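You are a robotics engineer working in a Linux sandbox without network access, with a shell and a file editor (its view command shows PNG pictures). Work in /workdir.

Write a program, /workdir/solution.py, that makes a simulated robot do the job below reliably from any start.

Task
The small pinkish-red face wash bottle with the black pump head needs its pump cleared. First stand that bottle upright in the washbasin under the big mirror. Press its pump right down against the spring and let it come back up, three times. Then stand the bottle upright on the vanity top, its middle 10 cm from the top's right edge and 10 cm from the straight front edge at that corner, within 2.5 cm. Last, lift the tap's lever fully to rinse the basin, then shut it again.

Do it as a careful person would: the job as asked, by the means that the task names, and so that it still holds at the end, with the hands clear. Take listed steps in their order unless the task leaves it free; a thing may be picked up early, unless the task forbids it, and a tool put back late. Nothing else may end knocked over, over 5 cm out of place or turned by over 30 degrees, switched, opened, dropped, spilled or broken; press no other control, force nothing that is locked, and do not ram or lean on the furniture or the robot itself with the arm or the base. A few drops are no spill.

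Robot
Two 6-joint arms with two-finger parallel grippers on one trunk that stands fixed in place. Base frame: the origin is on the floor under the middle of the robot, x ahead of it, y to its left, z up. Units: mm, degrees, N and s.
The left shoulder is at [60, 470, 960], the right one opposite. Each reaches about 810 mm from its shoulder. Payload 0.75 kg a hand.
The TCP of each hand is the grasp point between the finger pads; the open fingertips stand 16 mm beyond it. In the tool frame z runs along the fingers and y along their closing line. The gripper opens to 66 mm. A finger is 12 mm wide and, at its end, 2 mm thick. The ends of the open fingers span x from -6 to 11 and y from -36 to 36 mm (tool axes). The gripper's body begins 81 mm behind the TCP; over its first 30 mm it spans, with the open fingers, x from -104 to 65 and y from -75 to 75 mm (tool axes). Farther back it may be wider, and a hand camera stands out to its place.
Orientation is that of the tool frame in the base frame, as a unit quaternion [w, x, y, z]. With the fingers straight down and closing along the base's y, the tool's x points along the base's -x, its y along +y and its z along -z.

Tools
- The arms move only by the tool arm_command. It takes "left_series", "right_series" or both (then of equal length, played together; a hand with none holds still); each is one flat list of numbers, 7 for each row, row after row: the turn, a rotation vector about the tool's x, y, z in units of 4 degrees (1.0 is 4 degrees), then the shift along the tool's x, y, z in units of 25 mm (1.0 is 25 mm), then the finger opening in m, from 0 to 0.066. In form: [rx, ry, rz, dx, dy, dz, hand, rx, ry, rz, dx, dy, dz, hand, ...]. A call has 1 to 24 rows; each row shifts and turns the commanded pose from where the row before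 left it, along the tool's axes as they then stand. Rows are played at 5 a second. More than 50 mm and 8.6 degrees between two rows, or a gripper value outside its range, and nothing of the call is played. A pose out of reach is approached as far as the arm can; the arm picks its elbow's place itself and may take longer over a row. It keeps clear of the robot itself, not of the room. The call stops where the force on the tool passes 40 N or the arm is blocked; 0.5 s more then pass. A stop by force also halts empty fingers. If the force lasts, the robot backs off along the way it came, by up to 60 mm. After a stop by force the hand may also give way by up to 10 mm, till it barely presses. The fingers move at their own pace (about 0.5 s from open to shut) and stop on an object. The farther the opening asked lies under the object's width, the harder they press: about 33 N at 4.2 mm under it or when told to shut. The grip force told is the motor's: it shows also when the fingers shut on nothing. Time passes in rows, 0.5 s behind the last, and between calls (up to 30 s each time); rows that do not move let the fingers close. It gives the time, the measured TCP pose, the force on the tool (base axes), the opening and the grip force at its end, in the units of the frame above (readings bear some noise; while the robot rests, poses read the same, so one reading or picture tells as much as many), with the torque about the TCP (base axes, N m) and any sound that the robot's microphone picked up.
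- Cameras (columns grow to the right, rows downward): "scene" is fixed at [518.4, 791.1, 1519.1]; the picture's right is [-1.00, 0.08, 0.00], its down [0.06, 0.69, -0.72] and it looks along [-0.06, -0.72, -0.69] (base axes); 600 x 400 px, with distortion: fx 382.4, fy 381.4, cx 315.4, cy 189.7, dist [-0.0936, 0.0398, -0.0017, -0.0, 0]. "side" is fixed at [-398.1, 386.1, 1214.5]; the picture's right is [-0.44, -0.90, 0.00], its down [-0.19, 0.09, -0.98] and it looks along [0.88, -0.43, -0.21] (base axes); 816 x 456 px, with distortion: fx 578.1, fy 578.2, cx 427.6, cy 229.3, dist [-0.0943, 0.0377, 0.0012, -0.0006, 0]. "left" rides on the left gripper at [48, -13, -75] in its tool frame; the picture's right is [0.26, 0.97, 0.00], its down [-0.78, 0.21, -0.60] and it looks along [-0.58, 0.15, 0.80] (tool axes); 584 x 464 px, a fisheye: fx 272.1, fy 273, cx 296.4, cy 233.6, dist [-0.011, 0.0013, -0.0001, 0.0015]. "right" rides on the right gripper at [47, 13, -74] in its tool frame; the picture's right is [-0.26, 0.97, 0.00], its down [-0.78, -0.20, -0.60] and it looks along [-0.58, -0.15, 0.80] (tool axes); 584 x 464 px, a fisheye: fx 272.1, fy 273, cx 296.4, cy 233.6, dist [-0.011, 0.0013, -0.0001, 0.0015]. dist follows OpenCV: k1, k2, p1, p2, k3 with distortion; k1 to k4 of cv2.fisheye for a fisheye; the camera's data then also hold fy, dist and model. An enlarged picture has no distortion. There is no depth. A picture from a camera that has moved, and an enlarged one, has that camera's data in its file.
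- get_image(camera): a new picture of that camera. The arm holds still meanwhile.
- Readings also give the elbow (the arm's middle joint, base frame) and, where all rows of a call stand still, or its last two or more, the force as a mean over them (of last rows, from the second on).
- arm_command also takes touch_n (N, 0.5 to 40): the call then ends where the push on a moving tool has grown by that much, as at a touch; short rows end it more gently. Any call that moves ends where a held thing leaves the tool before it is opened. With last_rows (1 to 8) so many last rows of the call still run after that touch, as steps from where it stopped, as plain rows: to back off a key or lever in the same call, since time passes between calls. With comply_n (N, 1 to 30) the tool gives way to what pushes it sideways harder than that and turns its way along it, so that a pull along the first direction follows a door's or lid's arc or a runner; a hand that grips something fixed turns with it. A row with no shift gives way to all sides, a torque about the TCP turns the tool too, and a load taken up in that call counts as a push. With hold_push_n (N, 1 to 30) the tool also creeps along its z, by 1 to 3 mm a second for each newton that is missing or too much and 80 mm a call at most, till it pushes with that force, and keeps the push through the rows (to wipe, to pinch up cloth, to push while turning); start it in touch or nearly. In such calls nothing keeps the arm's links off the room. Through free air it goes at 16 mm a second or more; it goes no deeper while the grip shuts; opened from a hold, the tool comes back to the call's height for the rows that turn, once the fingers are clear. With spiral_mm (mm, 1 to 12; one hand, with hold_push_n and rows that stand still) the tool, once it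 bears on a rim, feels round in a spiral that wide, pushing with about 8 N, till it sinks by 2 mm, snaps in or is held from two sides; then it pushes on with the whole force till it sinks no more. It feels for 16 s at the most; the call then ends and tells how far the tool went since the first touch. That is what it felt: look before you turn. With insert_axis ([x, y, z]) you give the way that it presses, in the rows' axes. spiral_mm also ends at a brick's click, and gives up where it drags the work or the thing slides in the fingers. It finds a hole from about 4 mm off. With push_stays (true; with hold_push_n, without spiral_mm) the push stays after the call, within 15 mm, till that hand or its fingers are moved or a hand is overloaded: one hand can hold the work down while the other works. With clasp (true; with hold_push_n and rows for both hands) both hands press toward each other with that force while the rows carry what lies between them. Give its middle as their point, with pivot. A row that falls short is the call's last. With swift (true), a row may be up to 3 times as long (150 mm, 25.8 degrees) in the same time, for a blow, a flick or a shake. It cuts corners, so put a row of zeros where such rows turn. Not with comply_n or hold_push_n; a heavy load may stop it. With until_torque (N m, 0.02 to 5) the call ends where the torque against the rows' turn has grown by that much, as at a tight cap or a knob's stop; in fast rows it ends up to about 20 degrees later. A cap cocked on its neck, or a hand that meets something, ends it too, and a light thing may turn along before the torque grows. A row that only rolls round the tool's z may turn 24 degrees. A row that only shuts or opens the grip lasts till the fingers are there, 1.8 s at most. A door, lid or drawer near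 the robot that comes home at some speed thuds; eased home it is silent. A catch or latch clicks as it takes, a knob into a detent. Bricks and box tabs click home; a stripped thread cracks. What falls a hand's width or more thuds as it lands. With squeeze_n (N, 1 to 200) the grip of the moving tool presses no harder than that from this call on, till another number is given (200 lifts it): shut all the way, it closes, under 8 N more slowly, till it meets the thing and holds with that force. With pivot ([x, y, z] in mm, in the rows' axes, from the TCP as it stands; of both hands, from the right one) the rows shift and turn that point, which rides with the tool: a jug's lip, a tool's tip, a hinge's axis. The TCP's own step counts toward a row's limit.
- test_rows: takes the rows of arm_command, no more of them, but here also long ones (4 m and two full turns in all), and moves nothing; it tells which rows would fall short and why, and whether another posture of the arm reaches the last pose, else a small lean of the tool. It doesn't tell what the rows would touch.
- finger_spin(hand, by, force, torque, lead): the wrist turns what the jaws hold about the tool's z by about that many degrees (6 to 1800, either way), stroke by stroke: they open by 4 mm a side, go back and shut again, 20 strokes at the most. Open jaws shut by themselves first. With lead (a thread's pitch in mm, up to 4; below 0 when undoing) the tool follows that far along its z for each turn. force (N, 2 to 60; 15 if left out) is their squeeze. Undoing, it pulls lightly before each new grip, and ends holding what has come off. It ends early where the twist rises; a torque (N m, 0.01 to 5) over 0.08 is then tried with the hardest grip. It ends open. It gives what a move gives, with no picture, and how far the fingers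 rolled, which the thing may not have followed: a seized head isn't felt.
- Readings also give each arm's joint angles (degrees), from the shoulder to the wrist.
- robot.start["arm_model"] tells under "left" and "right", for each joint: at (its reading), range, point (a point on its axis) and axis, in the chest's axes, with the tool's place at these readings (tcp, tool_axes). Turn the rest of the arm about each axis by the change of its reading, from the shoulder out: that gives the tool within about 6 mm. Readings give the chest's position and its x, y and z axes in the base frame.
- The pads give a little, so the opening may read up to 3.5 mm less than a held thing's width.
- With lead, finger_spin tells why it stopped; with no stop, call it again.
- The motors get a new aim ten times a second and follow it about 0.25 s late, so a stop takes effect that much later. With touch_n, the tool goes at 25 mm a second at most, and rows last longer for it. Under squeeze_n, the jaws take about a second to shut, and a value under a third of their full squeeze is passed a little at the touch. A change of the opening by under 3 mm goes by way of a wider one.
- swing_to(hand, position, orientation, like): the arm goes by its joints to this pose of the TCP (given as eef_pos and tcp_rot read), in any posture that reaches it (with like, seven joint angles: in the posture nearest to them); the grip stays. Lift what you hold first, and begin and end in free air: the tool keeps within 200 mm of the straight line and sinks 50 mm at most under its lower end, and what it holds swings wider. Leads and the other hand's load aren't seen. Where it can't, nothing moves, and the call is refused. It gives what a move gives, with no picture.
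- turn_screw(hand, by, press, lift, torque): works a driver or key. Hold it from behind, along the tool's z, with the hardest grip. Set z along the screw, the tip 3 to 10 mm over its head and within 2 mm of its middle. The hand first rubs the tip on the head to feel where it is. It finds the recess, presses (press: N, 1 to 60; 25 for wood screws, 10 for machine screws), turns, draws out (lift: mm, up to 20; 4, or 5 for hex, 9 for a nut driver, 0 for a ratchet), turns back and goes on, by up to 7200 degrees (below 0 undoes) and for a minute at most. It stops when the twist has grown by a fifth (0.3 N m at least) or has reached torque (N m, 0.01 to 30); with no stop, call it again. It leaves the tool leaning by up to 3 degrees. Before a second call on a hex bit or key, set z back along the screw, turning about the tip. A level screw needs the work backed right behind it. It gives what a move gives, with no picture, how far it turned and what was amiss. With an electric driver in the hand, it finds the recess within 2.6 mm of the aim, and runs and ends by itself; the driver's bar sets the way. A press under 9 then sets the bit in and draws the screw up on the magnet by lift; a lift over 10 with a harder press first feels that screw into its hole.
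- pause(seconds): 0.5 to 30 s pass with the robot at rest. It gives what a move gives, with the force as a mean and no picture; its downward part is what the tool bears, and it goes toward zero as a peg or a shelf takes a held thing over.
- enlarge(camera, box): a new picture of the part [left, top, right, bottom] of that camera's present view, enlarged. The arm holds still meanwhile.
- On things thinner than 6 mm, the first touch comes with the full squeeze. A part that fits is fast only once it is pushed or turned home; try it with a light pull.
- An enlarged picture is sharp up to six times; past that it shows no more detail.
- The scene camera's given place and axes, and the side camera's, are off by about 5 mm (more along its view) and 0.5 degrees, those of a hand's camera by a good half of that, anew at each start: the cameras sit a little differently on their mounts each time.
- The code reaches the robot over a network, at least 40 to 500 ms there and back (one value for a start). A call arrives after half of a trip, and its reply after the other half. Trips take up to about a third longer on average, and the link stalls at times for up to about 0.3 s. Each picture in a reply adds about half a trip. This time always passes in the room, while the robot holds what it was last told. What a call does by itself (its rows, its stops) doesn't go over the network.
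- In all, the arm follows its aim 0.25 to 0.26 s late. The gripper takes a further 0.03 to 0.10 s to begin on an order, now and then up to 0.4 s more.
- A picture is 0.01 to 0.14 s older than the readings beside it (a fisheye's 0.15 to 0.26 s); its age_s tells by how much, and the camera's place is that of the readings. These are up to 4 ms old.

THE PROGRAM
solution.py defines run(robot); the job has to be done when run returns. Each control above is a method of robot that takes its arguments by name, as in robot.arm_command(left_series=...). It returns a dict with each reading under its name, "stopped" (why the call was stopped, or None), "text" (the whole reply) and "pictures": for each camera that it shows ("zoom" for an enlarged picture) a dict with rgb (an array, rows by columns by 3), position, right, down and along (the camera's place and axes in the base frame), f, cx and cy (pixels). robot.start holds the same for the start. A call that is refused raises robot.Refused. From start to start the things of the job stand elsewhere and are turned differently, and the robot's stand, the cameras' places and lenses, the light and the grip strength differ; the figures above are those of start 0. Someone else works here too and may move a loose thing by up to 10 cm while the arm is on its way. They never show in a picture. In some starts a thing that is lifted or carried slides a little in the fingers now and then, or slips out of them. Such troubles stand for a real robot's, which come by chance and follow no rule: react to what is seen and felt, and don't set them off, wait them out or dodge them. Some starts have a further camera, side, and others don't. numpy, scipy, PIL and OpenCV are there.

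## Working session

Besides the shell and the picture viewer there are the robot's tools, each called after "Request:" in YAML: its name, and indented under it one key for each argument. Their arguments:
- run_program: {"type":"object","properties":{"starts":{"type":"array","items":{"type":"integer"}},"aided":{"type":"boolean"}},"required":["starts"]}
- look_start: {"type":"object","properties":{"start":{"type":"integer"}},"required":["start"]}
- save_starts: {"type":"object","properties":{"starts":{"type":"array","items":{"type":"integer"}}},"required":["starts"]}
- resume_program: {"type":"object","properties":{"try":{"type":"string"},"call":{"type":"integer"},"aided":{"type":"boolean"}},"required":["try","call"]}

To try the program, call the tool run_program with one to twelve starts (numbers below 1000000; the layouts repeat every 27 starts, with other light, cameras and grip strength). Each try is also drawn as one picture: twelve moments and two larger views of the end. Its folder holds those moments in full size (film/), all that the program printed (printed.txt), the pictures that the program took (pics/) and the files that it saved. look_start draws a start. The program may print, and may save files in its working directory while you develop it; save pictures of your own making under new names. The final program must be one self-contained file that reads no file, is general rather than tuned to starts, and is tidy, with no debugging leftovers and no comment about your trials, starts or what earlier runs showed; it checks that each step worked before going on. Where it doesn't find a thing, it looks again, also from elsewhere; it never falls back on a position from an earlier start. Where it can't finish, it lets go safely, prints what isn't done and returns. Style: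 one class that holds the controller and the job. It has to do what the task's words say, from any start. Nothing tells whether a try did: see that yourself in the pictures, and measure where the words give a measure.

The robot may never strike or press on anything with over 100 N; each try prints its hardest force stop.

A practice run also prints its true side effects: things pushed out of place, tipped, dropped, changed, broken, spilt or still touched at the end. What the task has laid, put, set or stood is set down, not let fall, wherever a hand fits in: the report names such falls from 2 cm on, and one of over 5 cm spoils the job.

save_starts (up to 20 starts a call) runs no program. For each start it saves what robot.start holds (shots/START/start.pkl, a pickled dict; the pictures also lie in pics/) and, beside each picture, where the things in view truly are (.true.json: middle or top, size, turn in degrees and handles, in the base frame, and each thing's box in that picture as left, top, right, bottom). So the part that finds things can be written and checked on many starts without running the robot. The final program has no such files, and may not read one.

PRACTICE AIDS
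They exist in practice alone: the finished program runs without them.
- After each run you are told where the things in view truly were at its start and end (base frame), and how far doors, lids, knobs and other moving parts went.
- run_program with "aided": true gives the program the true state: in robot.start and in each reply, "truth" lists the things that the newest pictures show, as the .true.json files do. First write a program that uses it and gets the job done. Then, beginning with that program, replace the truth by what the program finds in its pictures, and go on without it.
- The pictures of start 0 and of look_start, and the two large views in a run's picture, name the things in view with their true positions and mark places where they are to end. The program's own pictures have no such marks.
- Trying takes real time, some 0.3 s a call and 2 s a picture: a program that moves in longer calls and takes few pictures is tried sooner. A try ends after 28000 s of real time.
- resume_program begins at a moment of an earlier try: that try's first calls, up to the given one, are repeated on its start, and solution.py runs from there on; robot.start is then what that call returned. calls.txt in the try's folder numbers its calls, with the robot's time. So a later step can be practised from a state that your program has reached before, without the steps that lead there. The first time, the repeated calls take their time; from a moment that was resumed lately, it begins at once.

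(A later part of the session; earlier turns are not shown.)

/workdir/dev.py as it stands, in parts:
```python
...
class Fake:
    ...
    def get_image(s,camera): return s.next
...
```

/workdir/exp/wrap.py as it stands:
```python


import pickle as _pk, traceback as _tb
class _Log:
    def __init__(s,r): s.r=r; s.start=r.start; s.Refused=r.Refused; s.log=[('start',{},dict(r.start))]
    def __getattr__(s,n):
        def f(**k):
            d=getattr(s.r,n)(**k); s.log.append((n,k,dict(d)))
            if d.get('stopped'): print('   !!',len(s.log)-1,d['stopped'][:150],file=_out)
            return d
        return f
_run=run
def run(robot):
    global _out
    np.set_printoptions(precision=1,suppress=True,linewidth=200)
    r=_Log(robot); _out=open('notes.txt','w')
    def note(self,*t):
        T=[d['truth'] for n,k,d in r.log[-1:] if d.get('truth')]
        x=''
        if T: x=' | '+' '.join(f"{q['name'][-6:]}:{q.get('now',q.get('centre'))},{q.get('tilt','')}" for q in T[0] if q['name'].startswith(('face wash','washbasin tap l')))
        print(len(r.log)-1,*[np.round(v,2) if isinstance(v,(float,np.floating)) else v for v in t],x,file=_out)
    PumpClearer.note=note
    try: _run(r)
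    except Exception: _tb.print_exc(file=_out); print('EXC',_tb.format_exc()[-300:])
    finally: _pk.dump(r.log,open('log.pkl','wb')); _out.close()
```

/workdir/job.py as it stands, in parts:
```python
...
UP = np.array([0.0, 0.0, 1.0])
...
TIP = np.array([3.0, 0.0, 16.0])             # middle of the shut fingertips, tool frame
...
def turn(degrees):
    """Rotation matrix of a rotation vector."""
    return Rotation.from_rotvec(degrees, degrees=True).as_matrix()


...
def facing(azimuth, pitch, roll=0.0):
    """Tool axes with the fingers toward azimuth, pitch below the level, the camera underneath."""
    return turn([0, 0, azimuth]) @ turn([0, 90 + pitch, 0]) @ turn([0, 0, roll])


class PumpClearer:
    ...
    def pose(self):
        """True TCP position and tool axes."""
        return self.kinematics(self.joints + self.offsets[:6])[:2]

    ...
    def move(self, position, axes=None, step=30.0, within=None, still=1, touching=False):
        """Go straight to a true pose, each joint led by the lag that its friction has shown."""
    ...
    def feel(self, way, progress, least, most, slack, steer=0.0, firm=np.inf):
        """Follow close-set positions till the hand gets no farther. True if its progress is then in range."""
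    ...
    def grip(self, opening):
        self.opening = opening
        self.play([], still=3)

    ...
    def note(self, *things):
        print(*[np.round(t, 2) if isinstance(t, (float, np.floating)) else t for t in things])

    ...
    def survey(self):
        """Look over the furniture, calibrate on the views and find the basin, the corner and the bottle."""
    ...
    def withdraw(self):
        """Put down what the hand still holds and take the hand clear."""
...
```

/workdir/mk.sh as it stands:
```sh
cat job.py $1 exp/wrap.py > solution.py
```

Request:
run_program:
  starts: [24,25,26,3,19,15,101,102]
  aided: true

```text
start 24: the program ran to its end; ended at 311 s after 195 calls; force stops 0; side effects: none; picture: runs/011_start24/film.png
truly, at the start (base frame, mm): face wash bottle middle [531.0, 36.0, 898.0], turned 84.0 degrees; washbasin top [488.0, 345.0, 722.0], turned -90.0 degrees; face wash bottle pump middle [538.0, 35.0, 992.0], slid to -0.0 (shut 0.0, open 13.0); vanity right top top [500.0, -50.0, 830.0], turned -90.0 degrees; washbasin tap lever middle [677.0, 348.0, 937.0], turned to -0.0 degrees (shut 0.0, open 28.0); deodorant can cap middle [524.0, -498.0, 961.0], turned -80.0 degrees; sun spray bottle cap middle [518.0, -588.0, 946.0], turned -90.0 degrees; lotion bottle pump middle [567.0, -376.0, 993.0], slid to -0.0 (shut 0.0, open 13.0); deodorant can cap middle [518.0, -412.0, 856.0], turned -90.0 degrees; deodorant can middle [524.0, -498.0, 863.0], turned -80.0 degrees; hairspray can cap middle [622.0, -500.0, 951.0], turned -90.0 degrees; sun spray bottle middle [518.0, -588.0, 856.0], turned -90.0 degrees; lotion bottle pump middle [666.0, -368.0, 1033.0], slid to -0.0 (shut 0.0, open 13.0); dry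 shampoo can cap middle [678.0, -555.0, 991.0], turned -90.0 degrees; lotion bottle middle [574.0, -378.0, 866.0], turned -105.0 degrees; deodorant can middle [518.0, -412.0, 811.0], turned -90.0 degrees
truly, at the end (base frame, mm): face wash bottle middle [476.0, -61.0, 898.0], turned 75.0 degrees; washbasin top [488.0, 345.0, 722.0], turned -90.0 degrees; face wash bottle pump middle [483.0, -62.0, 992.0], slid to -0.0 (shut 0.0, open 13.0); vanity right top top [500.0, -50.0, 830.0], turned -90.0 degrees; washbasin tap lever middle [677.0, 348.0, 937.0], turned to -0.0 degrees (shut 0.0, open 28.0); deodorant can cap middle [524.0, -498.0, 961.0], turned -80.0 degrees; sun spray bottle cap middle [518.0, -588.0, 946.0], turned -90.0 degrees; lotion bottle pump middle [567.0, -376.0, 993.0], slid to -0.0 (shut 0.0, open 13.0); deodorant can cap middle [518.0, -412.0, 856.0], turned -90.0 degrees; deodorant can middle [524.0, -498.0, 863.0], turned -80.0 degrees; hairspray can cap middle [622.0, -500.0, 951.0], turned -90.0 degrees; sun spray bottle middle [518.0, -588.0, 856.0], turned -90.0 degrees; lotion bottle pump middle [666.0, -368.0, 1033.0], slid to -0.0 (shut 0.0, open 13.0); dry shampoo can cap middle [678.0, -555.0, 991.0], turned -90.0 degrees; hair claw jaw middle [678.0, 417.0, 856.0], turned to -0.0 degrees (shut 0.0, open 50.0); lotion bottle middle [574.0, -378.0, 866.0], turned -105.0 degrees
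truly, parts that move: face wash bottle pump slides from 0 (shut) to 13 (open) mm: -0 at the start, -0 to 13 on the way, -0 at the end; washbasin tap lever turns from 0 (shut) to 28 (open) degrees: -0 at the start, -0 to 28 on the way, -0 at the end; lotion bottle pump slides from 0 (shut) to 13 (open) mm: -0 at the start, -0 to -0 on the way, -0 at the end; hair claw jaw turns from 0 (shut) to 50 (open) degrees: -0 at the start, -0 to -0 on the way, -0 at the end; hand lotion bottle pump slides from 0 (shut) to 13 (open) mm: -0 at the start, -0 to -0 on the way, -0 at the end; micellar water bottle pump slides from 0 (shut) to 13 (open) mm: -0 at the start, -0 to -0 on the way, -0 at the end; mouth rinse bottle flip lid turns from 0 (shut) to 150 (open) degrees: -0 at the start, -0 to -0 on the way, -0 at the end; hand soap bottle pump slides from 0 (shut) to 13 (open) mm: -0 at the start, -0 to -0 on the way, -0 at the end

start 25: the program ran to its end; ended at 324 s after 186 calls; force stops 0; side effects: none; picture: runs/011_start25/film.png
truly, at the start (base frame, mm): face wash bottle middle [535.0, 26.0, 898.0], turned 78.0 degrees; washbasin top [488.0, 345.0, 722.0], turned -90.0 degrees; face wash bottle pump middle [542.0, 25.0, 992.0], slid to -0.0 (shut 0.0, open 13.0); vanity right top top [500.0, -50.0, 830.0], turned -90.0 degrees; washbasin tap lever middle [677.0, 348.0, 937.0], turned to -0.0 degrees (shut 0.0, open 28.0); deodorant can cap middle [524.0, -498.0, 961.0], turned -80.0 degrees; sun spray bottle cap middle [518.0, -588.0, 946.0], turned -90.0 degrees; lotion bottle pump middle [567.0, -376.0, 993.0], slid to -0.0 (shut 0.0, open 13.0); deodorant can cap middle [518.0, -412.0, 856.0], turned -90.0 degrees; deodorant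 can middle [524.0, -498.0, 863.0], turned -80.0 degrees; hairspray can cap middle [622.0, -500.0, 951.0], turned -90.0 degrees; sun spray bottle middle [518.0, -588.0, 856.0], turned -90.0 degrees; lotion bottle pump middle [666.0, -368.0, 1033.0], slid to -0.0 (shut 0.0, open 13.0); dry shampoo can cap middle [678.0, -555.0, 991.0], turned -90.0 degrees; lotion bottle middle [574.0, -378.0, 866.0], turned -105.0 degrees; deodorant can middle [518.0, -412.0, 811.0], turned -90.0 degrees
truly, at the end (base frame, mm): face wash bottle middle [477.0, -62.0, 898.0], turned 70.0 degrees; washbasin top [488.0, 345.0, 722.0], turned -90.0 degrees; face wash bottle pump middle [483.0, -64.0, 992.0], slid to -0.0 (shut 0.0, open 13.0); vanity right top top [500.0, -50.0, 830.0], turned -90.0 degrees; washbasin tap lever middle [677.0, 348.0, 937.0], turned to -0.0 degrees (shut 0.0, open 28.0); deodorant can cap middle [524.0, -498.0, 961.0], turned -80.0 degrees; sun spray bottle cap middle [518.0, -588.0, 946.0], turned -90.0 degrees; lotion bottle pump middle [567.0, -376.0, 993.0], slid to -0.0 (shut 0.0, open 13.0); deodorant can cap middle [518.0, -412.0, 856.0], turned -90.0 degrees; deodorant can middle [524.0, -498.0, 863.0], turned -80.0 degrees; hairspray can cap middle [622.0, -500.0, 951.0], turned -90.0 degrees; sun spray bottle middle [518.0, -588.0, 856.0], turned -90.0 degrees; lotion bottle pump middle [666.0, -368.0, 1033.0], slid to -0.0 (shut 0.0, open 13.0); dry shampoo can cap middle [678.0, -555.0, 991.0], turned -90.0 degrees; lotion bottle middle [574.0, -378.0, 866.0], turned -105.0 degrees; deodorant can middle [518.0, -412.0, 811.0], turned -90.0 degrees
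truly, parts that move: face wash bottle pump slides from 0 (shut) to 13 (open) mm: -0 at the start, -0 to 13 on the way, -0 at the end; washbasin tap lever turns from 0 (shut) to 28 (open) degrees: -0 at the start, -0 to 28 on the way, -0 at the end; lotion bottle pump slides from 0 (shut) to 13 (open) mm: -0 at the start, -0 to -0 on the way, -0 at the end; hair claw jaw turns from 0 (shut) to 50 (open) degrees: -0 at the start, -0 to -0 on the way, -0 at the end; hand lotion bottle pump slides from 0 (shut) to 13 (open) mm: -0 at the start, -0 to -0 on the way, -0 at the end; micellar water bottle pump slides from 0 (shut) to 13 (open) mm: -0 at the start, -0 to -0 on the way, -0 at the end; mouth rinse bottle flip lid turns from 0 (shut) to 150 (open) degrees: -0 at the start, -0 to -0 on the way, -0 at the end

start 26: the program ran to its end; ended at 280 s after 194 calls; force stops 0; side effects: none; picture: runs/011_start26/film.png
truly, at the start (base frame, mm): face wash bottle middle [550.0, 20.0, 898.0], turned -90.0 degrees; washbasin top [488.0, 345.0, 722.0], turned -90.0 degrees; face wash bottle pump middle [543.0, 20.0, 992.0], slid to -0.0 (shut 0.0, open 13.0); vanity right top top [500.0, -50.0, 830.0], turned -90.0 degrees; washbasin tap lever middle [677.0, 348.0, 937.0], turned to -0.0 degrees (shut 0.0, open 28.0); deodorant can cap middle [524.0, -498.0, 961.0], turned -80.0 degrees; sun spray bottle cap middle [518.0, -588.0, 946.0], turned -90.0 degrees; lotion bottle pump middle [567.0, -376.0, 993.0], slid to -0.0 (shut 0.0, open 13.0); deodorant can cap middle [518.0, -412.0, 856.0], turned -90.0 degrees; deodorant can middle [524.0, -498.0, 863.0], turned -80.0 degrees; hairspray can cap middle [622.0, -500.0, 951.0], turned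 -90.0 degrees; sun spray bottle middle [518.0, -588.0, 856.0], turned -90.0 degrees; lotion bottle pump middle [666.0, -368.0, 1033.0], slid to -0.0 (shut 0.0, open 13.0); dry shampoo can cap middle [678.0, -555.0, 991.0], turned -90.0 degrees; lotion bottle middle [574.0, -378.0, 866.0], turned -105.0 degrees; deodorant can middle [518.0, -412.0, 811.0], turned -90.0 degrees
truly, at the end (base frame, mm): face wash bottle middle [478.0, -66.0, 898.0], turned -83.0 degrees; washbasin top [488.0, 345.0, 722.0], turned -90.0 degrees; face wash bottle pump middle [471.0, -67.0, 992.0], slid to -0.0 (shut 0.0, open 13.0); vanity right top top [500.0, -50.0, 830.0], turned -90.0 degrees; washbasin tap lever middle [677.0, 348.0, 937.0], turned to 0.0 degrees (shut 0.0, open 28.0); deodorant can cap middle [524.0, -498.0, 961.0], turned -80.0 degrees; sun spray bottle cap middle [518.0, -588.0, 946.0], turned -90.0 degrees; lotion bottle pump middle [567.0, -376.0, 993.0], slid to -0.0 (shut 0.0, open 13.0); deodorant can cap middle [518.0, -412.0, 856.0], turned -90.0 degrees; deodorant can middle [524.0, -498.0, 863.0], turned -80.0 degrees; hairspray can cap middle [622.0, -500.0, 951.0], turned -90.0 degrees; sun spray bottle middle [518.0, -588.0, 856.0], turned -90.0 degrees; lotion bottle pump middle [666.0, -368.0, 1033.0], slid to -0.0 (shut 0.0, open 13.0); hair claw jaw middle [678.0, 417.0, 856.0], turned to -0.0 degrees (shut 0.0, open 50.0); dry shampoo can cap middle [678.0, -555.0, 991.0], turned -90.0 degrees; lotion bottle middle [574.0, -378.0, 866.0], turned -105.0 degrees
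truly, parts that move: face wash bottle pump slides from 0 (shut) to 13 (open) mm: -0 at the start, -0 to 13 on the way, -0 at the end; washbasin tap lever turns from 0 (shut) to 28 (open) degrees: -0 at the start, -0 to 28 on the way, 0 at the end; lotion bottle pump slides from 0 (shut) to 13 (open) mm: -0 at the start, -0 to -0 on the way, -0 at the end; hair claw jaw turns from 0 (shut) to 50 (open) degrees: -0 at the start, -0 to -0 on the way, -0 at the end; hand lotion bottle pump slides from 0 (shut) to 13 (open) mm: -0 at the start, -0 to -0 on the way, -0 at the end; micellar water bottle pump slides from 0 (shut) to 13 (open) mm: -0 at the start, -0 to -0 on the way, -0 at the end; mouth rinse bottle flip lid turns from 0 (shut) to 150 (open) degrees: -0 at the start, -0 to -0 on the way, -0 at the end

start 3: the program ran to its end; ended at 351 s after 223 calls; force stops 0; side effects: none; picture: runs/011_start3/film.png
truly, at the start (base frame, mm): face wash bottle middle [538.0, -90.0, 898.0], turned 175.0 degrees; washbasin top [488.0, 245.0, 722.0], turned -90.0 degrees; face wash bottle pump middle [539.0, -83.0, 992.0], slid to -0.0 (shut 0.0, open 13.0); vanity right top top [500.0, -150.0, 830.0], turned -90.0 degrees; washbasin tap lever middle [677.0, 248.0, 937.0], turned to -0.0 degrees (shut 0.0, open 28.0); lotion bottle pump middle [567.0, -476.0, 993.0], slid to -0.0 (shut 0.0, open 13.0); deodorant can cap middle [524.0, -598.0, 961.0], turned -80.0 degrees; deodorant can cap middle [518.0, -512.0, 856.0], turned -90.0 degrees; sun spray bottle cap middle [518.0, -688.0, 946.0], turned -90.0 degrees; lotion bottle pump middle [666.0, -468.0, 1033.0], slid to -0.0 (shut 0.0, open 13.0); deodorant can middle [524.0, -598.0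, 863.0], turned -80.0 degrees; hairspray can cap middle [622.0, -600.0, 951.0], turned -90.0 degrees; lotion bottle middle [574.0, -478.0, 866.0], turned -105.0 degrees; deodorant can middle [518.0, -512.0, 811.0], turned -90.0 degrees; sun spray bottle middle [518.0, -688.0, 856.0], turned -90.0 degrees
truly, at the end (base frame, mm): face wash bottle middle [475.0, -159.0, 898.0], turned 175.0 degrees; washbasin top [488.0, 245.0, 722.0], turned -90.0 degrees; face wash bottle pump middle [476.0, -152.0, 992.0], slid to -0.0 (shut 0.0, open 13.0); vanity right top top [500.0, -150.0, 830.0], turned -90.0 degrees; washbasin tap lever middle [677.0, 248.0, 937.0], turned to -0.0 degrees (shut 0.0, open 28.0); lotion bottle pump middle [567.0, -476.0, 993.0], slid to -0.0 (shut 0.0, open 13.0); deodorant can cap middle [524.0, -598.0, 961.0], turned -80.0 degrees; deodorant can cap middle [518.0, -512.0, 856.0], turned -90.0 degrees; sun spray bottle cap middle [518.0, -688.0, 946.0], turned -90.0 degrees; lotion bottle pump middle [666.0, -468.0, 1033.0], slid to -0.0 (shut 0.0, open 13.0); hand lotion bottle pump middle [695.0, 502.0, 1029.0], slid to -0.0 (shut 0.0, open 13.0); deodorant can middle [524.0, -598.0, 863.0], turned -80.0 degrees; hairspray can cap middle [622.0, -600.0, 951.0], turned -90.0 degrees; hair claw jaw middle [678.0, 317.0, 856.0], turned to -0.0 degrees (shut 0.0, open 50.0); lotion bottle middle [574.0, -478.0, 866.0], turned -105.0 degrees; micellar water bottle pump middle [689.0, 563.0, 1036.0], slid to -0.0 (shut 0.0, open 13.0)
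truly, parts that move: face wash bottle pump slides from 0 (shut) to 13 (open) mm: -0 at the start, -0 to 13 on the way, -0 at the end; washbasin tap lever turns from 0 (shut) to 28 (open) degrees: -0 at the start, -0 to 28 on the way, -0 at the end; lotion bottle pump slides from 0 (shut) to 13 (open) mm: -0 at the start, -0 to -0 on the way, -0 at the end; hand lotion bottle pump slides from 0 (shut) to 13 (open) mm: -0 at the start, -0 to -0 on the way, -0 at the end; hair claw jaw turns from 0 (shut) to 50 (open) degrees: -0 at the start, -0 to -0 on the way, -0 at the end; micellar water bottle pump slides from 0 (shut) to 13 (open) mm: -0 at the start, -0 to -0 on the way, -0 at the end; hand soap bottle pump slides from 0 (shut) to 13 (open) mm: -0 at the start, -0 to -0 on the way, -0 at the end; mouth rinse bottle flip lid turns from 0 (shut) to 150 (open) degrees: -0 at the start, -0 to -0 on the way, -0 at the end

start 19: the program ran to its end; ended at 315 s after 200 calls; force stops 0; side effects: none; picture: runs/011_start19/film.png
truly, at the start (base frame, mm): face wash bottle middle [531.0, -40.0, 898.0], turned 179.0 degrees; washbasin top [488.0, 295.0, 722.0], turned -90.0 degrees; face wash bottle pump middle [531.0, -33.0, 992.0], slid to -0.0 (shut 0.0, open 13.0); vanity right top top [500.0, -100.0, 830.0], turned -90.0 degrees; washbasin tap lever middle [677.0, 298.0, 937.0], turned to -0.0 degrees (shut 0.0, open 28.0); deodorant can cap middle [524.0, -548.0, 961.0], turned -80.0 degrees; lotion bottle pump middle [567.0, -426.0, 993.0], slid to -0.0 (shut 0.0, open 13.0); sun spray bottle cap middle [518.0, -638.0, 946.0], turned -90.0 degrees; deodorant can cap middle [518.0, -462.0, 856.0], turned -90.0 degrees; deodorant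 can middle [524.0, -548.0, 863.0], turned -80.0 degrees; hairspray can cap middle [622.0, -550.0, 951.0], turned -90.0 degrees; lotion bottle pump middle [666.0, -418.0, 1033.0], slid to -0.0 (shut 0.0, open 13.0); lotion bottle middle [574.0, -428.0, 866.0], turned -105.0 degrees; sun spray bottle middle [518.0, -638.0, 856.0], turned -90.0 degrees; deodorant can middle [518.0, -462.0, 811.0], turned -90.0 degrees; dry shampoo can cap middle [678.0, -605.0, 991.0], turned -90.0 degrees
truly, at the end (base frame, mm): face wash bottle middle [478.0, -112.0, 898.0], turned 170.0 degrees; washbasin top [488.0, 295.0, 722.0], turned -90.0 degrees; face wash bottle pump middle [480.0, -105.0, 992.0], slid to -0.0 (shut 0.0, open 13.0); vanity right top top [500.0, -100.0, 830.0], turned -90.0 degrees; washbasin tap lever middle [677.0, 298.0, 937.0], turned to -0.0 degrees (shut 0.0, open 28.0); deodorant can cap middle [524.0, -548.0, 961.0], turned -80.0 degrees; lotion bottle pump middle [567.0, -426.0, 993.0], slid to -0.0 (shut 0.0, open 13.0); sun spray bottle cap middle [518.0, -638.0, 946.0], turned -90.0 degrees; deodorant can cap middle [518.0, -462.0, 856.0], turned -90.0 degrees; deodorant can middle [524.0, -548.0, 863.0], turned -80.0 degrees; hairspray can cap middle [622.0, -550.0, 951.0], turned -90.0 degrees; lotion bottle pump middle [666.0, -418.0, 1033.0], slid to -0.0 (shut 0.0, open 13.0); lotion bottle middle [574.0, -428.0, 866.0], turned -105.0 degrees; deodorant can middle [518.0, -462.0, 811.0], turned -90.0 degrees; sun spray bottle middle [518.0, -638.0, 856.0], turned -90.0 degrees; hair claw jaw middle [678.0, 367.0, 856.0], turned to -0.0 degrees (shut 0.0, open 50.0)
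truly, parts that move: face wash bottle pump slides from 0 (shut) to 13 (open) mm: -0 at the start, -0 to 13 on the way, -0 at the end; washbasin tap lever turns from 0 (shut) to 28 (open) degrees: -0 at the start, -0 to 28 on the way, -0 at the end; lotion bottle pump slides from 0 (shut) to 13 (open) mm: -0 at the start, -0 to -0 on the way, -0 at the end; hair claw jaw turns from 0 (shut) to 50 (open) degrees: -0 at the start, -0 to -0 on the way, -0 at the end; hand lotion bottle pump slides from 0 (shut) to 13 (open) mm: -0 at the start, -0 to -0 on the way, -0 at the end; micellar water bottle pump slides from 0 (shut) to 13 (open) mm: -0 at the start, -0 to -0 on the way, -0 at the end; mouth rinse bottle flip lid turns from 0 (shut) to 150 (open) degrees: -0 at the start, -0 to -0 on the way, -0 at the end

start 15: the program ran to its end; ended at 292 s after 197 calls; force stops 0; side effects: none; picture: runs/011_start15/film.png
truly, at the start (base frame, mm): face wash bottle middle [531.0, 19.0, 898.0], turned 162.0 degrees; washbasin top [488.0, 345.0, 722.0], turned -90.0 degrees; face wash bottle pump middle [533.0, 25.0, 992.0], slid to -0.0 (shut 0.0, open 13.0); vanity right top top [500.0, -50.0, 830.0], turned -90.0 degrees; washbasin tap lever middle [677.0, 348.0, 937.0], turned to -0.0 degrees (shut 0.0, open 28.0); deodorant can cap middle [524.0, -498.0, 961.0], turned -80.0 degrees; sun spray bottle cap middle [518.0, -588.0, 946.0], turned -90.0 degrees; lotion bottle pump middle [567.0, -376.0, 993.0], slid to -0.0 (shut 0.0, open 13.0); deodorant can cap middle [518.0, -412.0, 856.0], turned -90.0 degrees; deodorant can middle [524.0, -498.0, 863.0], turned -80.0 degrees; hairspray can cap middle [622.0, -500.0, 951.0], turned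 -90.0 degrees; sun spray bottle middle [518.0, -588.0, 856.0], turned -90.0 degrees; lotion bottle pump middle [666.0, -368.0, 1033.0], slid to -0.0 (shut 0.0, open 13.0); dry shampoo can cap middle [678.0, -555.0, 991.0], turned -90.0 degrees; lotion bottle middle [574.0, -378.0, 866.0], turned -105.0 degrees; deodorant can middle [518.0, -412.0, 811.0], turned -90.0 degrees
truly, at the end (base frame, mm): face wash bottle middle [476.0, -63.0, 898.0], turned 153.0 degrees; washbasin top [488.0, 345.0, 722.0], turned -90.0 degrees; face wash bottle pump middle [479.0, -57.0, 992.0], slid to -0.0 (shut 0.0, open 13.0); vanity right top top [500.0, -50.0, 830.0], turned -90.0 degrees; washbasin tap lever middle [677.0, 348.0, 937.0], turned to -0.0 degrees (shut 0.0, open 28.0); deodorant can cap middle [524.0, -498.0, 961.0], turned -80.0 degrees; sun spray bottle cap middle [518.0, -588.0, 946.0], turned -90.0 degrees; lotion bottle pump middle [567.0, -376.0, 993.0], slid to -0.0 (shut 0.0, open 13.0); deodorant can cap middle [518.0, -412.0, 856.0], turned -90.0 degrees; deodorant can middle [524.0, -498.0, 863.0], turned -80.0 degrees; hairspray can cap middle [622.0, -500.0, 951.0], turned -90.0 degrees; sun spray bottle middle [518.0, -588.0, 856.0], turned -90.0 degrees; lotion bottle pump middle [666.0, -368.0, 1033.0], slid to -0.0 (shut 0.0, open 13.0); hair claw jaw middle [678.0, 417.0, 856.0], turned to -0.0 degrees (shut 0.0, open 50.0); dry shampoo can cap middle [678.0, -555.0, 991.0], turned -90.0 degrees; lotion bottle middle [574.0, -378.0, 866.0], turned -105.0 degrees
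truly, parts that move: face wash bottle pump slides from 0 (shut) to 13 (open) mm: -0 at the start, -0 to 13 on the way, -0 at the end; washbasin tap lever turns from 0 (shut) to 28 (open) degrees: -0 at the start, -0 to 28 on the way, -0 at the end; lotion bottle pump slides from 0 (shut) to 13 (open) mm: -0 at the start, -0 to -0 on the way, -0 at the end; hair claw jaw turns from 0 (shut) to 50 (open) degrees: -0 at the start, -0 to -0 on the way, -0 at the end; hand lotion bottle pump slides from 0 (shut) to 13 (open) mm: -0 at the start, -0 to -0 on the way, -0 at the end; micellar water bottle pump slides from 0 (shut) to 13 (open) mm: -0 at the start, -0 to -0 on the way, -0 at the end; mouth rinse bottle flip lid turns from 0 (shut) to 150 (open) degrees: -0 at the start, -0 to -0 on the way, -0 at the end; hand soap bottle pump slides from 0 (shut) to 13 (open) mm: -0 at the start, -0 to -0 on the way, -0 at the end

start 101: the program ran to its end; ended at 260 s after 191 calls; force stops 0; side effects: none; picture: runs/011_start101/film.png
truly, at the start (base frame, mm): face wash bottle middle [534.0, 3.0, 898.0], turned 167.0 degrees; washbasin top [488.0, 345.0, 722.0], turned -90.0 degrees; face wash bottle pump middle [536.0, 10.0, 992.0], slid to -0.0 (shut 0.0, open 13.0); vanity right top top [500.0, -50.0, 830.0], turned -90.0 degrees; washbasin tap lever middle [677.0, 348.0, 937.0], turned to -0.0 degrees (shut 0.0, open 28.0); deodorant can cap middle [524.0, -498.0, 961.0], turned -80.0 degrees; sun spray bottle cap middle [518.0, -588.0, 946.0], turned -90.0 degrees; lotion bottle pump middle [567.0, -376.0, 993.0], slid to -0.0 (shut 0.0, open 13.0); deodorant can cap middle [518.0, -412.0, 856.0], turned -90.0 degrees; deodorant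 can middle [524.0, -498.0, 863.0], turned -80.0 degrees; hairspray can cap middle [622.0, -500.0, 951.0], turned -90.0 degrees; sun spray bottle middle [518.0, -588.0, 856.0], turned -90.0 degrees; lotion bottle pump middle [666.0, -368.0, 1033.0], slid to -0.0 (shut 0.0, open 13.0); dry shampoo can cap middle [678.0, -555.0, 991.0], turned -90.0 degrees; lotion bottle middle [574.0, -378.0, 866.0], turned -105.0 degrees; deodorant can middle [518.0, -412.0, 811.0], turned -90.0 degrees
truly, at the end (base frame, mm): face wash bottle middle [476.0, -62.0, 898.0], turned 159.0 degrees; washbasin top [488.0, 345.0, 722.0], turned -90.0 degrees; face wash bottle pump middle [478.0, -56.0, 992.0], slid to -0.0 (shut 0.0, open 13.0); vanity right top top [500.0, -50.0, 830.0], turned -90.0 degrees; washbasin tap lever middle [677.0, 348.0, 937.0], turned to 0.1 degrees (shut 0.0, open 28.0); deodorant can cap middle [524.0, -498.0, 961.0], turned -80.0 degrees; sun spray bottle cap middle [518.0, -588.0, 946.0], turned -90.0 degrees; lotion bottle pump middle [567.0, -376.0, 993.0], slid to -0.0 (shut 0.0, open 13.0); deodorant can cap middle [518.0, -412.0, 856.0], turned -90.0 degrees; deodorant can middle [524.0, -498.0, 863.0], turned -80.0 degrees; hairspray can cap middle [622.0, -500.0, 951.0], turned -90.0 degrees; sun spray bottle middle [518.0, -588.0, 856.0], turned -90.0 degrees; lotion bottle pump middle [666.0, -368.0, 1033.0], slid to -0.0 (shut 0.0, open 13.0); dry shampoo can cap middle [678.0, -555.0, 991.0], turned -90.0 degrees; lotion bottle middle [574.0, -378.0, 866.0], turned -105.0 degrees; deodorant can middle [518.0, -412.0, 811.0], turned -90.0 degrees
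truly, parts that move: face wash bottle pump slides from 0 (shut) to 13 (open) mm: -0 at the start, -0 to 13 on the way, -0 at the end; washbasin tap lever turns from 0 (shut) to 28 (open) degrees: -0 at the start, -0 to 28 on the way, 0.1 at the end; lotion bottle pump slides from 0 (shut) to 13 (open) mm: -0 at the start, -0 to -0 on the way, -0 at the end; hair claw jaw turns from 0 (shut) to 50 (open) degrees: -0 at the start, -0 to -0 on the way, -0 at the end; hand lotion bottle pump slides from 0 (shut) to 13 (open) mm: -0 at the start, -0 to -0 on the way, -0 at the end; micellar water bottle pump slides from 0 (shut) to 13 (open) mm: -0 at the start, -0 to -0 on the way, -0 at the end; mouth rinse bottle flip lid turns from 0 (shut) to 150 (open) degrees: -0 at the start, -0 to -0 on the way, -0 at the end

start 102: the program ran to its end; ended at 302 s after 188 calls; force stops 0; side effects: none; picture: runs/011_start102/film.png
truly, at the start (base frame, mm): face wash bottle middle [531.0, -97.0, 898.0], turned 92.0 degrees; washbasin top [488.0, 245.0, 722.0], turned -90.0 degrees; face wash bottle pump middle [538.0, -97.0, 992.0], slid to -0.0 (shut 0.0, open 13.0); vanity right top top [500.0, -150.0, 830.0], turned -90.0 degrees; washbasin tap lever middle [677.0, 248.0, 937.0], turned to -0.0 degrees (shut 0.0, open 28.0); lotion bottle pump middle [567.0, -476.0, 993.0], slid to -0.0 (shut 0.0, open 13.0); deodorant can cap middle [524.0, -598.0, 961.0], turned -80.0 degrees; deodorant can cap middle [518.0, -512.0, 856.0], turned -90.0 degrees; lotion bottle pump middle [666.0, -468.0, 1033.0], slid to -0.0 (shut 0.0, open 13.0); deodorant can middle [524.0, -598.0, 863.0], turned -80.0 degrees; hairspray can cap middle [622.0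, -600.0, 951.0], turned -90.0 degrees; lotion bottle middle [574.0, -478.0, 866.0], turned -105.0 degrees; deodorant can middle [518.0, -512.0, 811.0], turned -90.0 degrees; sun spray bottle middle [518.0, -688.0, 856.0], turned -90.0 degrees
truly, at the end (base frame, mm): face wash bottle middle [477.0, -161.0, 898.0], turned 98.0 degrees; washbasin top [488.0, 245.0, 722.0], turned -90.0 degrees; face wash bottle pump middle [484.0, -160.0, 992.0], slid to -0.0 (shut 0.0, open 13.0); vanity right top top [500.0, -150.0, 830.0], turned -90.0 degrees; washbasin tap lever middle [677.0, 248.0, 937.0], turned to 0.1 degrees (shut 0.0, open 28.0); lotion bottle pump middle [567.0, -476.0, 993.0], slid to -0.0 (shut 0.0, open 13.0); deodorant can cap middle [524.0, -598.0, 961.0], turned -80.0 degrees; deodorant can cap middle [518.0, -512.0, 856.0], turned -90.0 degrees; lotion bottle pump middle [666.0, -468.0, 1033.0], slid to -0.0 (shut 0.0, open 13.0); deodorant can middle [524.0, -598.0, 863.0], turned -80.0 degrees; hairspray can cap middle [622.0, -600.0, 951.0], turned -90.0 degrees; hand lotion bottle pump middle [695.0, 502.0, 1029.0], slid to -0.0 (shut 0.0, open 13.0); lotion bottle middle [574.0, -478.0, 866.0], turned -105.0 degrees; hair claw jaw middle [678.0, 317.0, 856.0], turned to -0.0 degrees (shut 0.0, open 50.0); deodorant can middle [518.0, -512.0, 811.0], turned -90.0 degrees; hair claw middle [696.0, 319.0, 858.0], turned -82.0 degrees
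truly, parts that move: face wash bottle pump slides from 0 (shut) to 13 (open) mm: -0 at the start, -0 to 13 on the way, -0 at the end; washbasin tap lever turns from 0 (shut) to 28 (open) degrees: -0 at the start, -0 to 28 on the way, 0.1 at the end; lotion bottle pump slides from 0 (shut) to 13 (open) mm: -0 at the start, -0 to -0 on the way, -0 at the end; hand lotion bottle pump slides from 0 (shut) to 13 (open) mm: -0 at the start, -0 to -0 on the way, -0 at the end; hair claw jaw turns from 0 (shut) to 50 (open) degrees: -0 at the start, -0 to -0 on the way, -0 at the end; micellar water bottle pump slides from 0 (shut) to 13 (open) mm: -0 at the start, -0 to -0 on the way, -0 at the end; hand soap bottle pump slides from 0 (shut) to 13 (open) mm: -0 at the start, -0 to -0 on the way, -0 at the end; mouth rinse bottle flip lid turns from 0 (shut) to 150 (open) degrees: -0 at the start, -0 to -0 on the way, -0 at the end
```

```bash
cd /workdir && python3 brief.py 011; grep -v feel runs/011_start3/notes.txt | sed 's/ e pump/ p/' | cut -c1-170 | sed -n 8,40p
```

```text
011_start3 s.69 s.69 a.56 G48.8 h68/30/1(t1) h71/34/3(t0) h71/36/1(t4) setT(-2.5,t3) s.68 PT-12.5 PT-12.5 PT-12.2 s.63 s.68 a.44 G47.5 h142/28/3(t3) h142/28/1(t1) h145/26/4(t4) h144/26/1(t1) setT(0.7,t0) s.69 s.76 a.5 G48.8 h69/27/3(t1) h71/30/4(t4) h71/30/1(t1) setT(1.5,t0) s.72 upT24.17 downT-1.38 after-0.
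011_start15 s.57 s.62 a.41 G48.6 h73/31/1(t1) h69/28/3(t1) h73/31/4(t3) setT(-0.9,t1) s.61 PT-12.8 PT-12.9 PT-13.2 s.59 s.58 a.36 G48.6 h67/27/2(t1) h74/31/4(t4) h73/31/0(t1) setT(6.6,t1) s.59 upT24.26 downT-1.29 after-0.2
011_start19 s.59 s.62 a.42 G48.8 h67/27/3(t0) h79/32/6(t6) h79/32/1(t1) setT(0.1,t0) s.59 PT-12.8 PT-12.9 PT-13. s.64 s.59 a.43 G48.8 h68/28/2(t0) h68/28/1(t3) h69/28/0(t3) setT(1.9,t3) s.65 upT24.94 downT-0.75 after-0.3
011_start24 s.66 s.68 a.51 G48.4 h68/31/1(t1) h68/31/0(t0) h68/31/1(t1) setT(0.2,t0) s.68 PT-13. PT-13.3 PT-13.2 s.7 s.66 a.42 G48.1 h69/30/0(t1) h70/30/1(t1) h70/30/1(t1) setT(1.1,t0) s.68 upT24.36 downT-1.41 after-0.3
011_start25 s.7 s.71 a.55 G48.7 h68/28/3(t0) h69/31/4(t3) h69/31/1(t1) setT(-0.3,t0) s.71 PT-12.2 PT-12.4 PT-12.1 s.71 s.69 a.48 G48.7 h68/28/3(t0) h68/28/0(t2) h69/28/0(t2) setT(3.5,t3) s.7 upT24.41 downT-0.66 after-0.2
011_start26 s.64 s.66 a.53 G48.8 h115/32/2(t2) h115/32/0(t1) h120/30/1(t1) h120/30/0(t1) setT(-0.6,t0) s.65 s.62 PT-13. PT-13. PT-13.1 s.65 s.65 a.49 G48.4 h68/30/1(t1) h68/29/3(t1) h67/29/1(t3) setT(6.,t3) s.67 upT24.04 downT-1.94 after-0.4
011_start101 s.59 s.64 a.47 G48.5 h68/31/1(t0) h68/32/1(t0) h68/31/1(t1) setT(-1.4,t0) s.63 PT-12.9 PT-12.9 PT-13. s.59 s.63 a.46 G48.1 h70/30/0(t1) h70/30/1(t1) h70/30/1(t0) setT(2.3,t0) s.66 upT24.23 downT-1.15 after0.3
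011_start102 s.67 s.7 a.54 G48.8 h68/27/3(t0) h70/31/4(t3) h71/31/0(t1) setT(-2.1,t0) s.68 PT-12.6 PT-12.5 PT-12.6 s.67 s.66 a.51 G48.8 h67/28/3(t0) h68/28/0(t3) h68/28/0(t3) setT(3.9,t3) s.71 upT24.5 downT-1.37 after0.2
34 gripped 48.8  | bottle:[537.0, -91.0, 899.0],0 p:-0.0,  lever:-0.0,
36 carry [-3.9  6.5 -0.1] [ 22.2 -22.   -5.6] None  | bottle:[535.0, -83.0, 968.0],1 p:-0.0,  lever:-0.0,
37 hold [67.6  2.9 30.4  0.6 -0.6] 0.84 0.56 48.8  | bottle:[535.0, -83.0, 968.0],1 p:-0.0,  lever:-0.0,
39 carry [-1.2  2.2 -4.7] [-11.7   3.7  -0.1] None  | bottle:[484.0, 247.0, 961.0],0 p:-0.0,  lever:-0.0,
40 hold [70.9  1.2 34.2 -0.3 -1.5] 3.3 0.51 48.8  | bottle:[484.0, 247.0, 961.0],0 p:-0.0,  lever:-0.0,
41 carry [-1.9 -2.1 -1.1] [-9.8  3.6  5.3] None  | bottle:[485.0, 242.0, 818.0],4 p:-0.0,  lever:-0.0,
42 hold [71.4  1.1 35.5 -0.3 -1.9] 1.32 0.47 48.8  | bottle:[485.0, 242.0, 818.0],4 p:-0.0,  lever:-0.0,
53 set down True [ 3.  -1.  -2.5]  | bottle:[488.0, 243.0, 792.0],3 p:-0.0,  lever:-0.0,
58 sight 60 [483.1 233.8 721.7] 0.68  | bottle:[485.0, 245.0, 790.0],0 p:-0.0,  lever:-0.0,
62 pump [482.1 235.4 721.5] 0.31 0.57  | bottle:[485.0, 245.0, 790.0],0 p:-0.0,  lever:-0.0,
75 pressed True [  1.2  -0.5 -12.5]  | bottle:[486.0, 245.0, 791.0],1 p:13.0,  lever:-0.0,
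89 pressed True [  1.7  -0.1 -12.5]  | bottle:[486.0, 244.0, 791.0],1 p:13.0,  lever:-0.0,
103 pressed True [  1.5  -1.  -12.2]  | bottle:[487.0, 245.0, 791.0],1 p:13.0,  lever:-0.0,
109 sight 130 [487.  230.2 719.5] 0.63  | bottle:[486.0, 245.0, 790.0],0 p:-0.0,  lever:-0.0,
111 sight 60 [484.9 232.7 722. ] 0.68  | bottle:[486.0, 245.0, 790.0],0 p:-0.0,  lever:-0.0,
114 at bottle True [-0.4 -2.   1.5] [-3.   3.7  1.4] 0.44  | bottle:[486.0, 245.0, 790.0],0 p:-0.0,  lever:-0.0,
115 gripped 47.5  | bottle:[486.0, 244.0, 790.0],0 p:-0.0,  lever:-0.0,
116 carry [-2.4  0.7 -0.7] [  2.1  -1.  -10.9] None  | bottle:[482.0, 255.0, 895.0],3 p:-0.0,  lever:-0.0,
117 hold [142.1  -8.8  27.8   0.6  -2.2] 2.96 0.6 22.3  | bottle:[482.0, 255.0, 895.0],3 p:-0.0,  lever:-0.0,
118 carry [ 0.8  0.4 -0.6] [  2.4  -2.7 -10.7] None  | bottle:[481.0, 263.0, 966.0],1 p:-0.0,  lever:-0.0,
119 hold [142.3 -12.4  27.6   0.1  -2.2] 0.6 0.56 21.1  | bottle:[482.0, 263.0, 966.0],1 p:-0.0,  lever:-0.0,
120 carry [ 5.4  1.6 -1.3] [-15.7  17.4  -4.5] None  | bottle:[454.0, -78.0, 965.0],4 p:-0.0,  lever:-0.0,
121 hold [144.6 -18.2  26.    1.1   0.3] 3.52 0.53 16.0  | bottle:[455.0, -78.0, 965.0],4 p:-0.0,  lever:-0.0,
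122 carry [0.5 0.1 3.6] [ 2.3 -0.5  4. ] None  | bottle:[455.0, -88.0, 927.0],1 p:-0.0,  lever:-0.0,
123 hold [144.4 -17.9  25.7   0.4   0. ] 0.8 0.56 16.0  | bottle:[455.0, -88.0, 926.0],1 p:-0.0,  lever:-0.0,
132 set down True [ 2.1 -3.1  0.7]  | bottle:[456.0, -89.0, 899.0],0 p:0.1,  lever:-0.0,
137 sight 130 [446.7 -98.2 827.5] 0.69  | bottle:[456.0, -88.0, 898.0],0 p:-0.0,  lever:-0.0,
140 sight 60 [447.4 -97.8 828.9] 0.76  | bottle:[456.0, -88.0, 898.0],0 p:-0.0,  lever:-0.0,
143 at bottle True [-0.4  0.8  0.7] [-1.2  1.7  0.9] 0.5  | bottle:[456.0, -88.0, 898.0],0 p:-0.0,  lever:-0.0,
144 gripped 48.8  | bottle:[457.0, -88.0, 899.0],0 p:-0.0,  lever:-0.0,
146 carry [3.7 0.6 2.5] [ 11.8 -12.8  -7.7] None  | bottle:[461.0, -87.0, 971.0],1 p:-0.0,  lever:-0.0,
147 hold [68.9  2.6 26.6  0.9  0.6] 3.12 0.57 48.8  | bottle:[461.0, -87.0, 971.0],1 p:-0.0,  lever:-0.0,
151 carry [-5.4  6.6  2.8] [  0.7  -2.  -10.3] None  | bottle:[468.0, -151.0, 968.0],4 p:-0.0,  lever:-0.0,
```

```bash
cd /workdir && cat > exp/probe.py <<'E'


def run(robot):
    j=PumpClearer(robot); j.survey()
    j.move([380,60,1080],facing(-90,90)); robot.enlarge(camera="scene",box=[250,0,550,200])
    j.move([380,200,1000],facing(-60,30)); robot.get_image(camera="scene"); robot.get_image(camera="side")
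    j.grip(0.0)
    axes=turn([0,-15,0])@facing(-90,90)
    for dx,dy,z in [(-50,0,20),(-90,0,35),(-130,0,60),(-165,0,100),(-50,60,35),(-50,110,60),(-50,160,100),(-50,-60,35),(-50,-110,60),(-110,100,90)]:
        p=j.drain+[dx,dy,0]-axes@TIP
        j.move(p+UP*150,axes); j.move(p+UP*z,axes)
        j.feel(p+np.arange(z,-40,-5.0)[:,None]*UP,lambda at:1,0,2,slack=14)
        at,ax=j.pose(); j.note("PROBE",at+ax@TIP-j.drain,j.force)
        j.move(p+UP*150,axes)
    j.withdraw()
E
./mk.sh exp/probe.py
```

```text
(no output)
```

Request:
run_program:
  starts: [0]
  aided: true

```text
start 0: the program ran to its end; ended at 37 s after 24 calls; force stops 0; side effects: none; picture: runs/012_start0/film.png
truly, at the start (base frame, mm): face wash bottle middle [530.0, 38.0, 898.0], turned 95.0 degrees; washbasin top [488.0, 345.0, 722.0], turned -90.0 degrees; face wash bottle pump middle [537.0, 39.0, 992.0], slid to -0.0 (shut 0.0, open 13.0); vanity right top top [500.0, -50.0, 830.0], turned -90.0 degrees; washbasin tap lever middle [677.0, 348.0, 937.0], turned to -0.0 degrees (shut 0.0, open 28.0); deodorant can cap middle [524.0, -498.0, 961.0], turned -80.0 degrees; sun spray bottle cap middle [518.0, -588.0, 946.0], turned -90.0 degrees; lotion bottle pump middle [567.0, -376.0, 993.0], slid to -0.0 (shut 0.0, open 13.0); deodorant can cap middle [518.0, -412.0, 856.0], turned -90.0 degrees; deodorant can middle [524.0, -498.0, 863.0], turned -80.0 degrees; hairspray can cap middle [622.0, -500.0, 951.0], turned -90.0 degrees; sun spray bottle middle [518.0, -588.0, 856.0], turned -90.0 degrees; lotion bottle pump middle [666.0, -368.0, 1033.0], slid to -0.0 (shut 0.0, open 13.0); dry shampoo can cap middle [678.0, -555.0, 991.0], turned -90.0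 degrees; lotion bottle middle [574.0, -378.0, 866.0], turned -105.0 degrees; deodorant can middle [518.0, -412.0, 811.0], turned -90.0 degrees
truly, at the end (base frame, mm): face wash bottle middle [530.0, 38.0, 898.0], turned 95.0 degrees; washbasin top [488.0, 345.0, 722.0], turned -90.0 degrees; face wash bottle pump middle [537.0, 39.0, 992.0], slid to -0.0 (shut 0.0, open 13.0); vanity right top top [500.0, -50.0, 830.0], turned -90.0 degrees; washbasin tap lever middle [677.0, 348.0, 937.0], turned to -0.0 degrees (shut 0.0, open 28.0); toothbrush middle [606.0, -41.0, 938.0], turned 153.0 degrees; deodorant can cap middle [524.0, -498.0, 961.0], turned -80.0 degrees; toothbrush middle [601.0, -57.0, 938.0], turned 175.0 degrees; toothbrush middle [602.0, -74.0, 938.0], turned -165.0 degrees; sun spray bottle cap middle [518.0, -588.0, 946.0], turned -90.0 degrees; toothpaste tube middle [636.0, -33.0, 920.0], turned -15.0 degrees; lotion bottle pump middle [567.0, -376.0, 993.0], slid to -0.0 (shut 0.0, open 13.0); toothbrush middle [672.0, -22.0, 938.0], turned 60.0 degrees; toothbrush middle [610.0, -91.0, 938.0], turned -141.0 degrees; mouth rinse bottle flip lid middle [654.0, -91.0, 1000.0], turned to -0.0 degrees (shut 0.0, open 150.0); battery toothbrush middle [706.0, 107.0, 919.0], turned -90.0 degrees
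truly, parts that move: face wash bottle pump slides from 0 (shut) to 13 (open) mm: -0 at the start, -0 to -0 on the way, -0 at the end; washbasin tap lever turns from 0 (shut) to 28 (open) degrees: -0 at the start, -0 to -0 on the way, -0 at the end; lotion bottle pump slides from 0 (shut) to 13 (open) mm: -0 at the start, -0 to -0 on the way, -0 at the end; hair claw jaw turns from 0 (shut) to 50 (open) degrees: -0 at the start, -0 to -0 on the way, -0 at the end; hand lotion bottle pump slides from 0 (shut) to 13 (open) mm: -0 at the start, -0 to -0 on the way, -0 at the end; micellar water bottle pump slides from 0 (shut) to 13 (open) mm: -0 at the start, -0 to -0 on the way, -0 at the end; mouth rinse bottle flip lid turns from 0 (shut) to 150 (open) degrees: -0 at the start, -0 to -0 on the way, -0 at the end
EXC , line 937, in run
    j.move([380,60,1080],facing(-90,90)); robot.enlarge(camera="scene",box=[250,0,550,200])
    ~~~~~~^^^^^^^^^^^^^^^^^^^^^^^^^^^^^^
  File "solution.py", line 189, in move
    raise RuntimeError("a place is out of the arm's reach")
RuntimeError: a place is out of the arm's reach
```

```bash
cd /workdir && sed -i 's/j.move(\[380,60,1080\],facing(-90,90)); robot.enlarge(camera="scene",box=\[250,0,550,200\])/j.move([380,200,1050],facing(-90,90)); robot.get_image(camera="side")/; s/robot.get_image(camera="scene"); robot.get_image(camera="side")/j.move([420,200,1050],facing(-110,50)); robot.get_image(camera="side")/' exp/probe.py && ./mk.sh exp/probe.py
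```

```text
(no output)
```

Request:
run_program:
  starts: [0]
  aided: true

```text
start 0: the program ran to its end; ended at 257 s after 163 calls; force stops 6, the hardest at 50 N; side effects: none; picture: runs/013_start0/film.png
truly, at the start (base frame, mm): face wash bottle middle [530.0, 38.0, 898.0], turned 95.0 degrees; washbasin top [488.0, 345.0, 722.0], turned -90.0 degrees; face wash bottle pump middle [537.0, 39.0, 992.0], slid to -0.0 (shut 0.0, open 13.0); vanity right top top [500.0, -50.0, 830.0], turned -90.0 degrees; washbasin tap lever middle [677.0, 348.0, 937.0], turned to -0.0 degrees (shut 0.0, open 28.0); deodorant can cap middle [524.0, -498.0, 961.0], turned -80.0 degrees; sun spray bottle cap middle [518.0, -588.0, 946.0], turned -90.0 degrees; lotion bottle pump middle [567.0, -376.0, 993.0], slid to -0.0 (shut 0.0, open 13.0); deodorant can cap middle [518.0, -412.0, 856.0], turned -90.0 degrees; deodorant can middle [524.0, -498.0, 863.0], turned -80.0 degrees; hairspray can cap middle [622.0, -500.0, 951.0], turned -90.0 degrees; sun spray bottle middle [518.0, -588.0, 856.0], turned -90.0 degrees; lotion bottle pump middle [666.0, -368.0, 1033.0], slid to -0.0 (shut 0.0, open 13.0); dry shampoo can cap middle [678.0, -555.0, 991.0], turned -90.0 degrees; lotion bottle middle [574.0, -378.0, 866.0], turned -105.0 degrees; deodorant can middle [518.0, -412.0, 811.0], turned -90.0 degrees
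truly, at the end (base frame, mm): face wash bottle middle [530.0, 38.0, 898.0], turned 95.0 degrees; washbasin top [488.0, 345.0, 722.0], turned -90.0 degrees; face wash bottle pump middle [537.0, 39.0, 992.0], slid to -0.0 (shut 0.0, open 13.0); vanity right top top [500.0, -50.0, 830.0], turned -90.0 degrees; washbasin tap lever middle [677.0, 348.0, 937.0], turned to -0.0 degrees (shut 0.0, open 28.0); deodorant can cap middle [524.0, -498.0, 961.0], turned -80.0 degrees; sun spray bottle cap middle [518.0, -588.0, 946.0], turned -90.0 degrees; lotion bottle pump middle [567.0, -376.0, 993.0], slid to -0.0 (shut 0.0, open 13.0); deodorant can cap middle [518.0, -412.0, 856.0], turned -90.0 degrees; deodorant can middle [524.0, -498.0, 863.0], turned -80.0 degrees; hairspray can cap middle [622.0, -500.0, 951.0], turned -90.0 degrees; sun spray bottle middle [518.0, -588.0, 856.0], turned -90.0 degrees; lotion bottle pump middle [666.0, -368.0, 1033.0], slid to -0.0 (shut 0.0, open 13.0); dry shampoo can cap middle [678.0, -555.0, 991.0], turned -90.0 degrees; lotion bottle middle [574.0, -378.0, 866.0], turned -105.0 degrees; hair claw jaw middle [678.0, 417.0, 856.0], turned to -0.0 degrees (shut 0.0, open 50.0)
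truly, parts that move: face wash bottle pump slides from 0 (shut) to 13 (open) mm: -0 at the start, -0 to -0 on the way, -0 at the end; washbasin tap lever turns from 0 (shut) to 28 (open) degrees: -0 at the start, -0 to -0 on the way, -0 at the end; lotion bottle pump slides from 0 (shut) to 13 (open) mm: -0 at the start, -0 to -0 on the way, -0 at the end; hair claw jaw turns from 0 (shut) to 50 (open) degrees: -0 at the start, -0 to -0 on the way, -0 at the end; hand lotion bottle pump slides from 0 (shut) to 13 (open) mm: -0 at the start, -0 to -0 on the way, -0 at the end; micellar water bottle pump slides from 0 (shut) to 13 (open) mm: -0 at the start, -0 to -0 on the way, -0 at the end; mouth rinse bottle flip lid turns from 0 (shut) to 150 (open) degrees: -0 at the start, -0 to -0 on the way, -0 at the end; vanity middle door turns from 0 (shut) to 92 (open) degrees: 0 at the start, 0 to 0 on the way, 0 at the end
```

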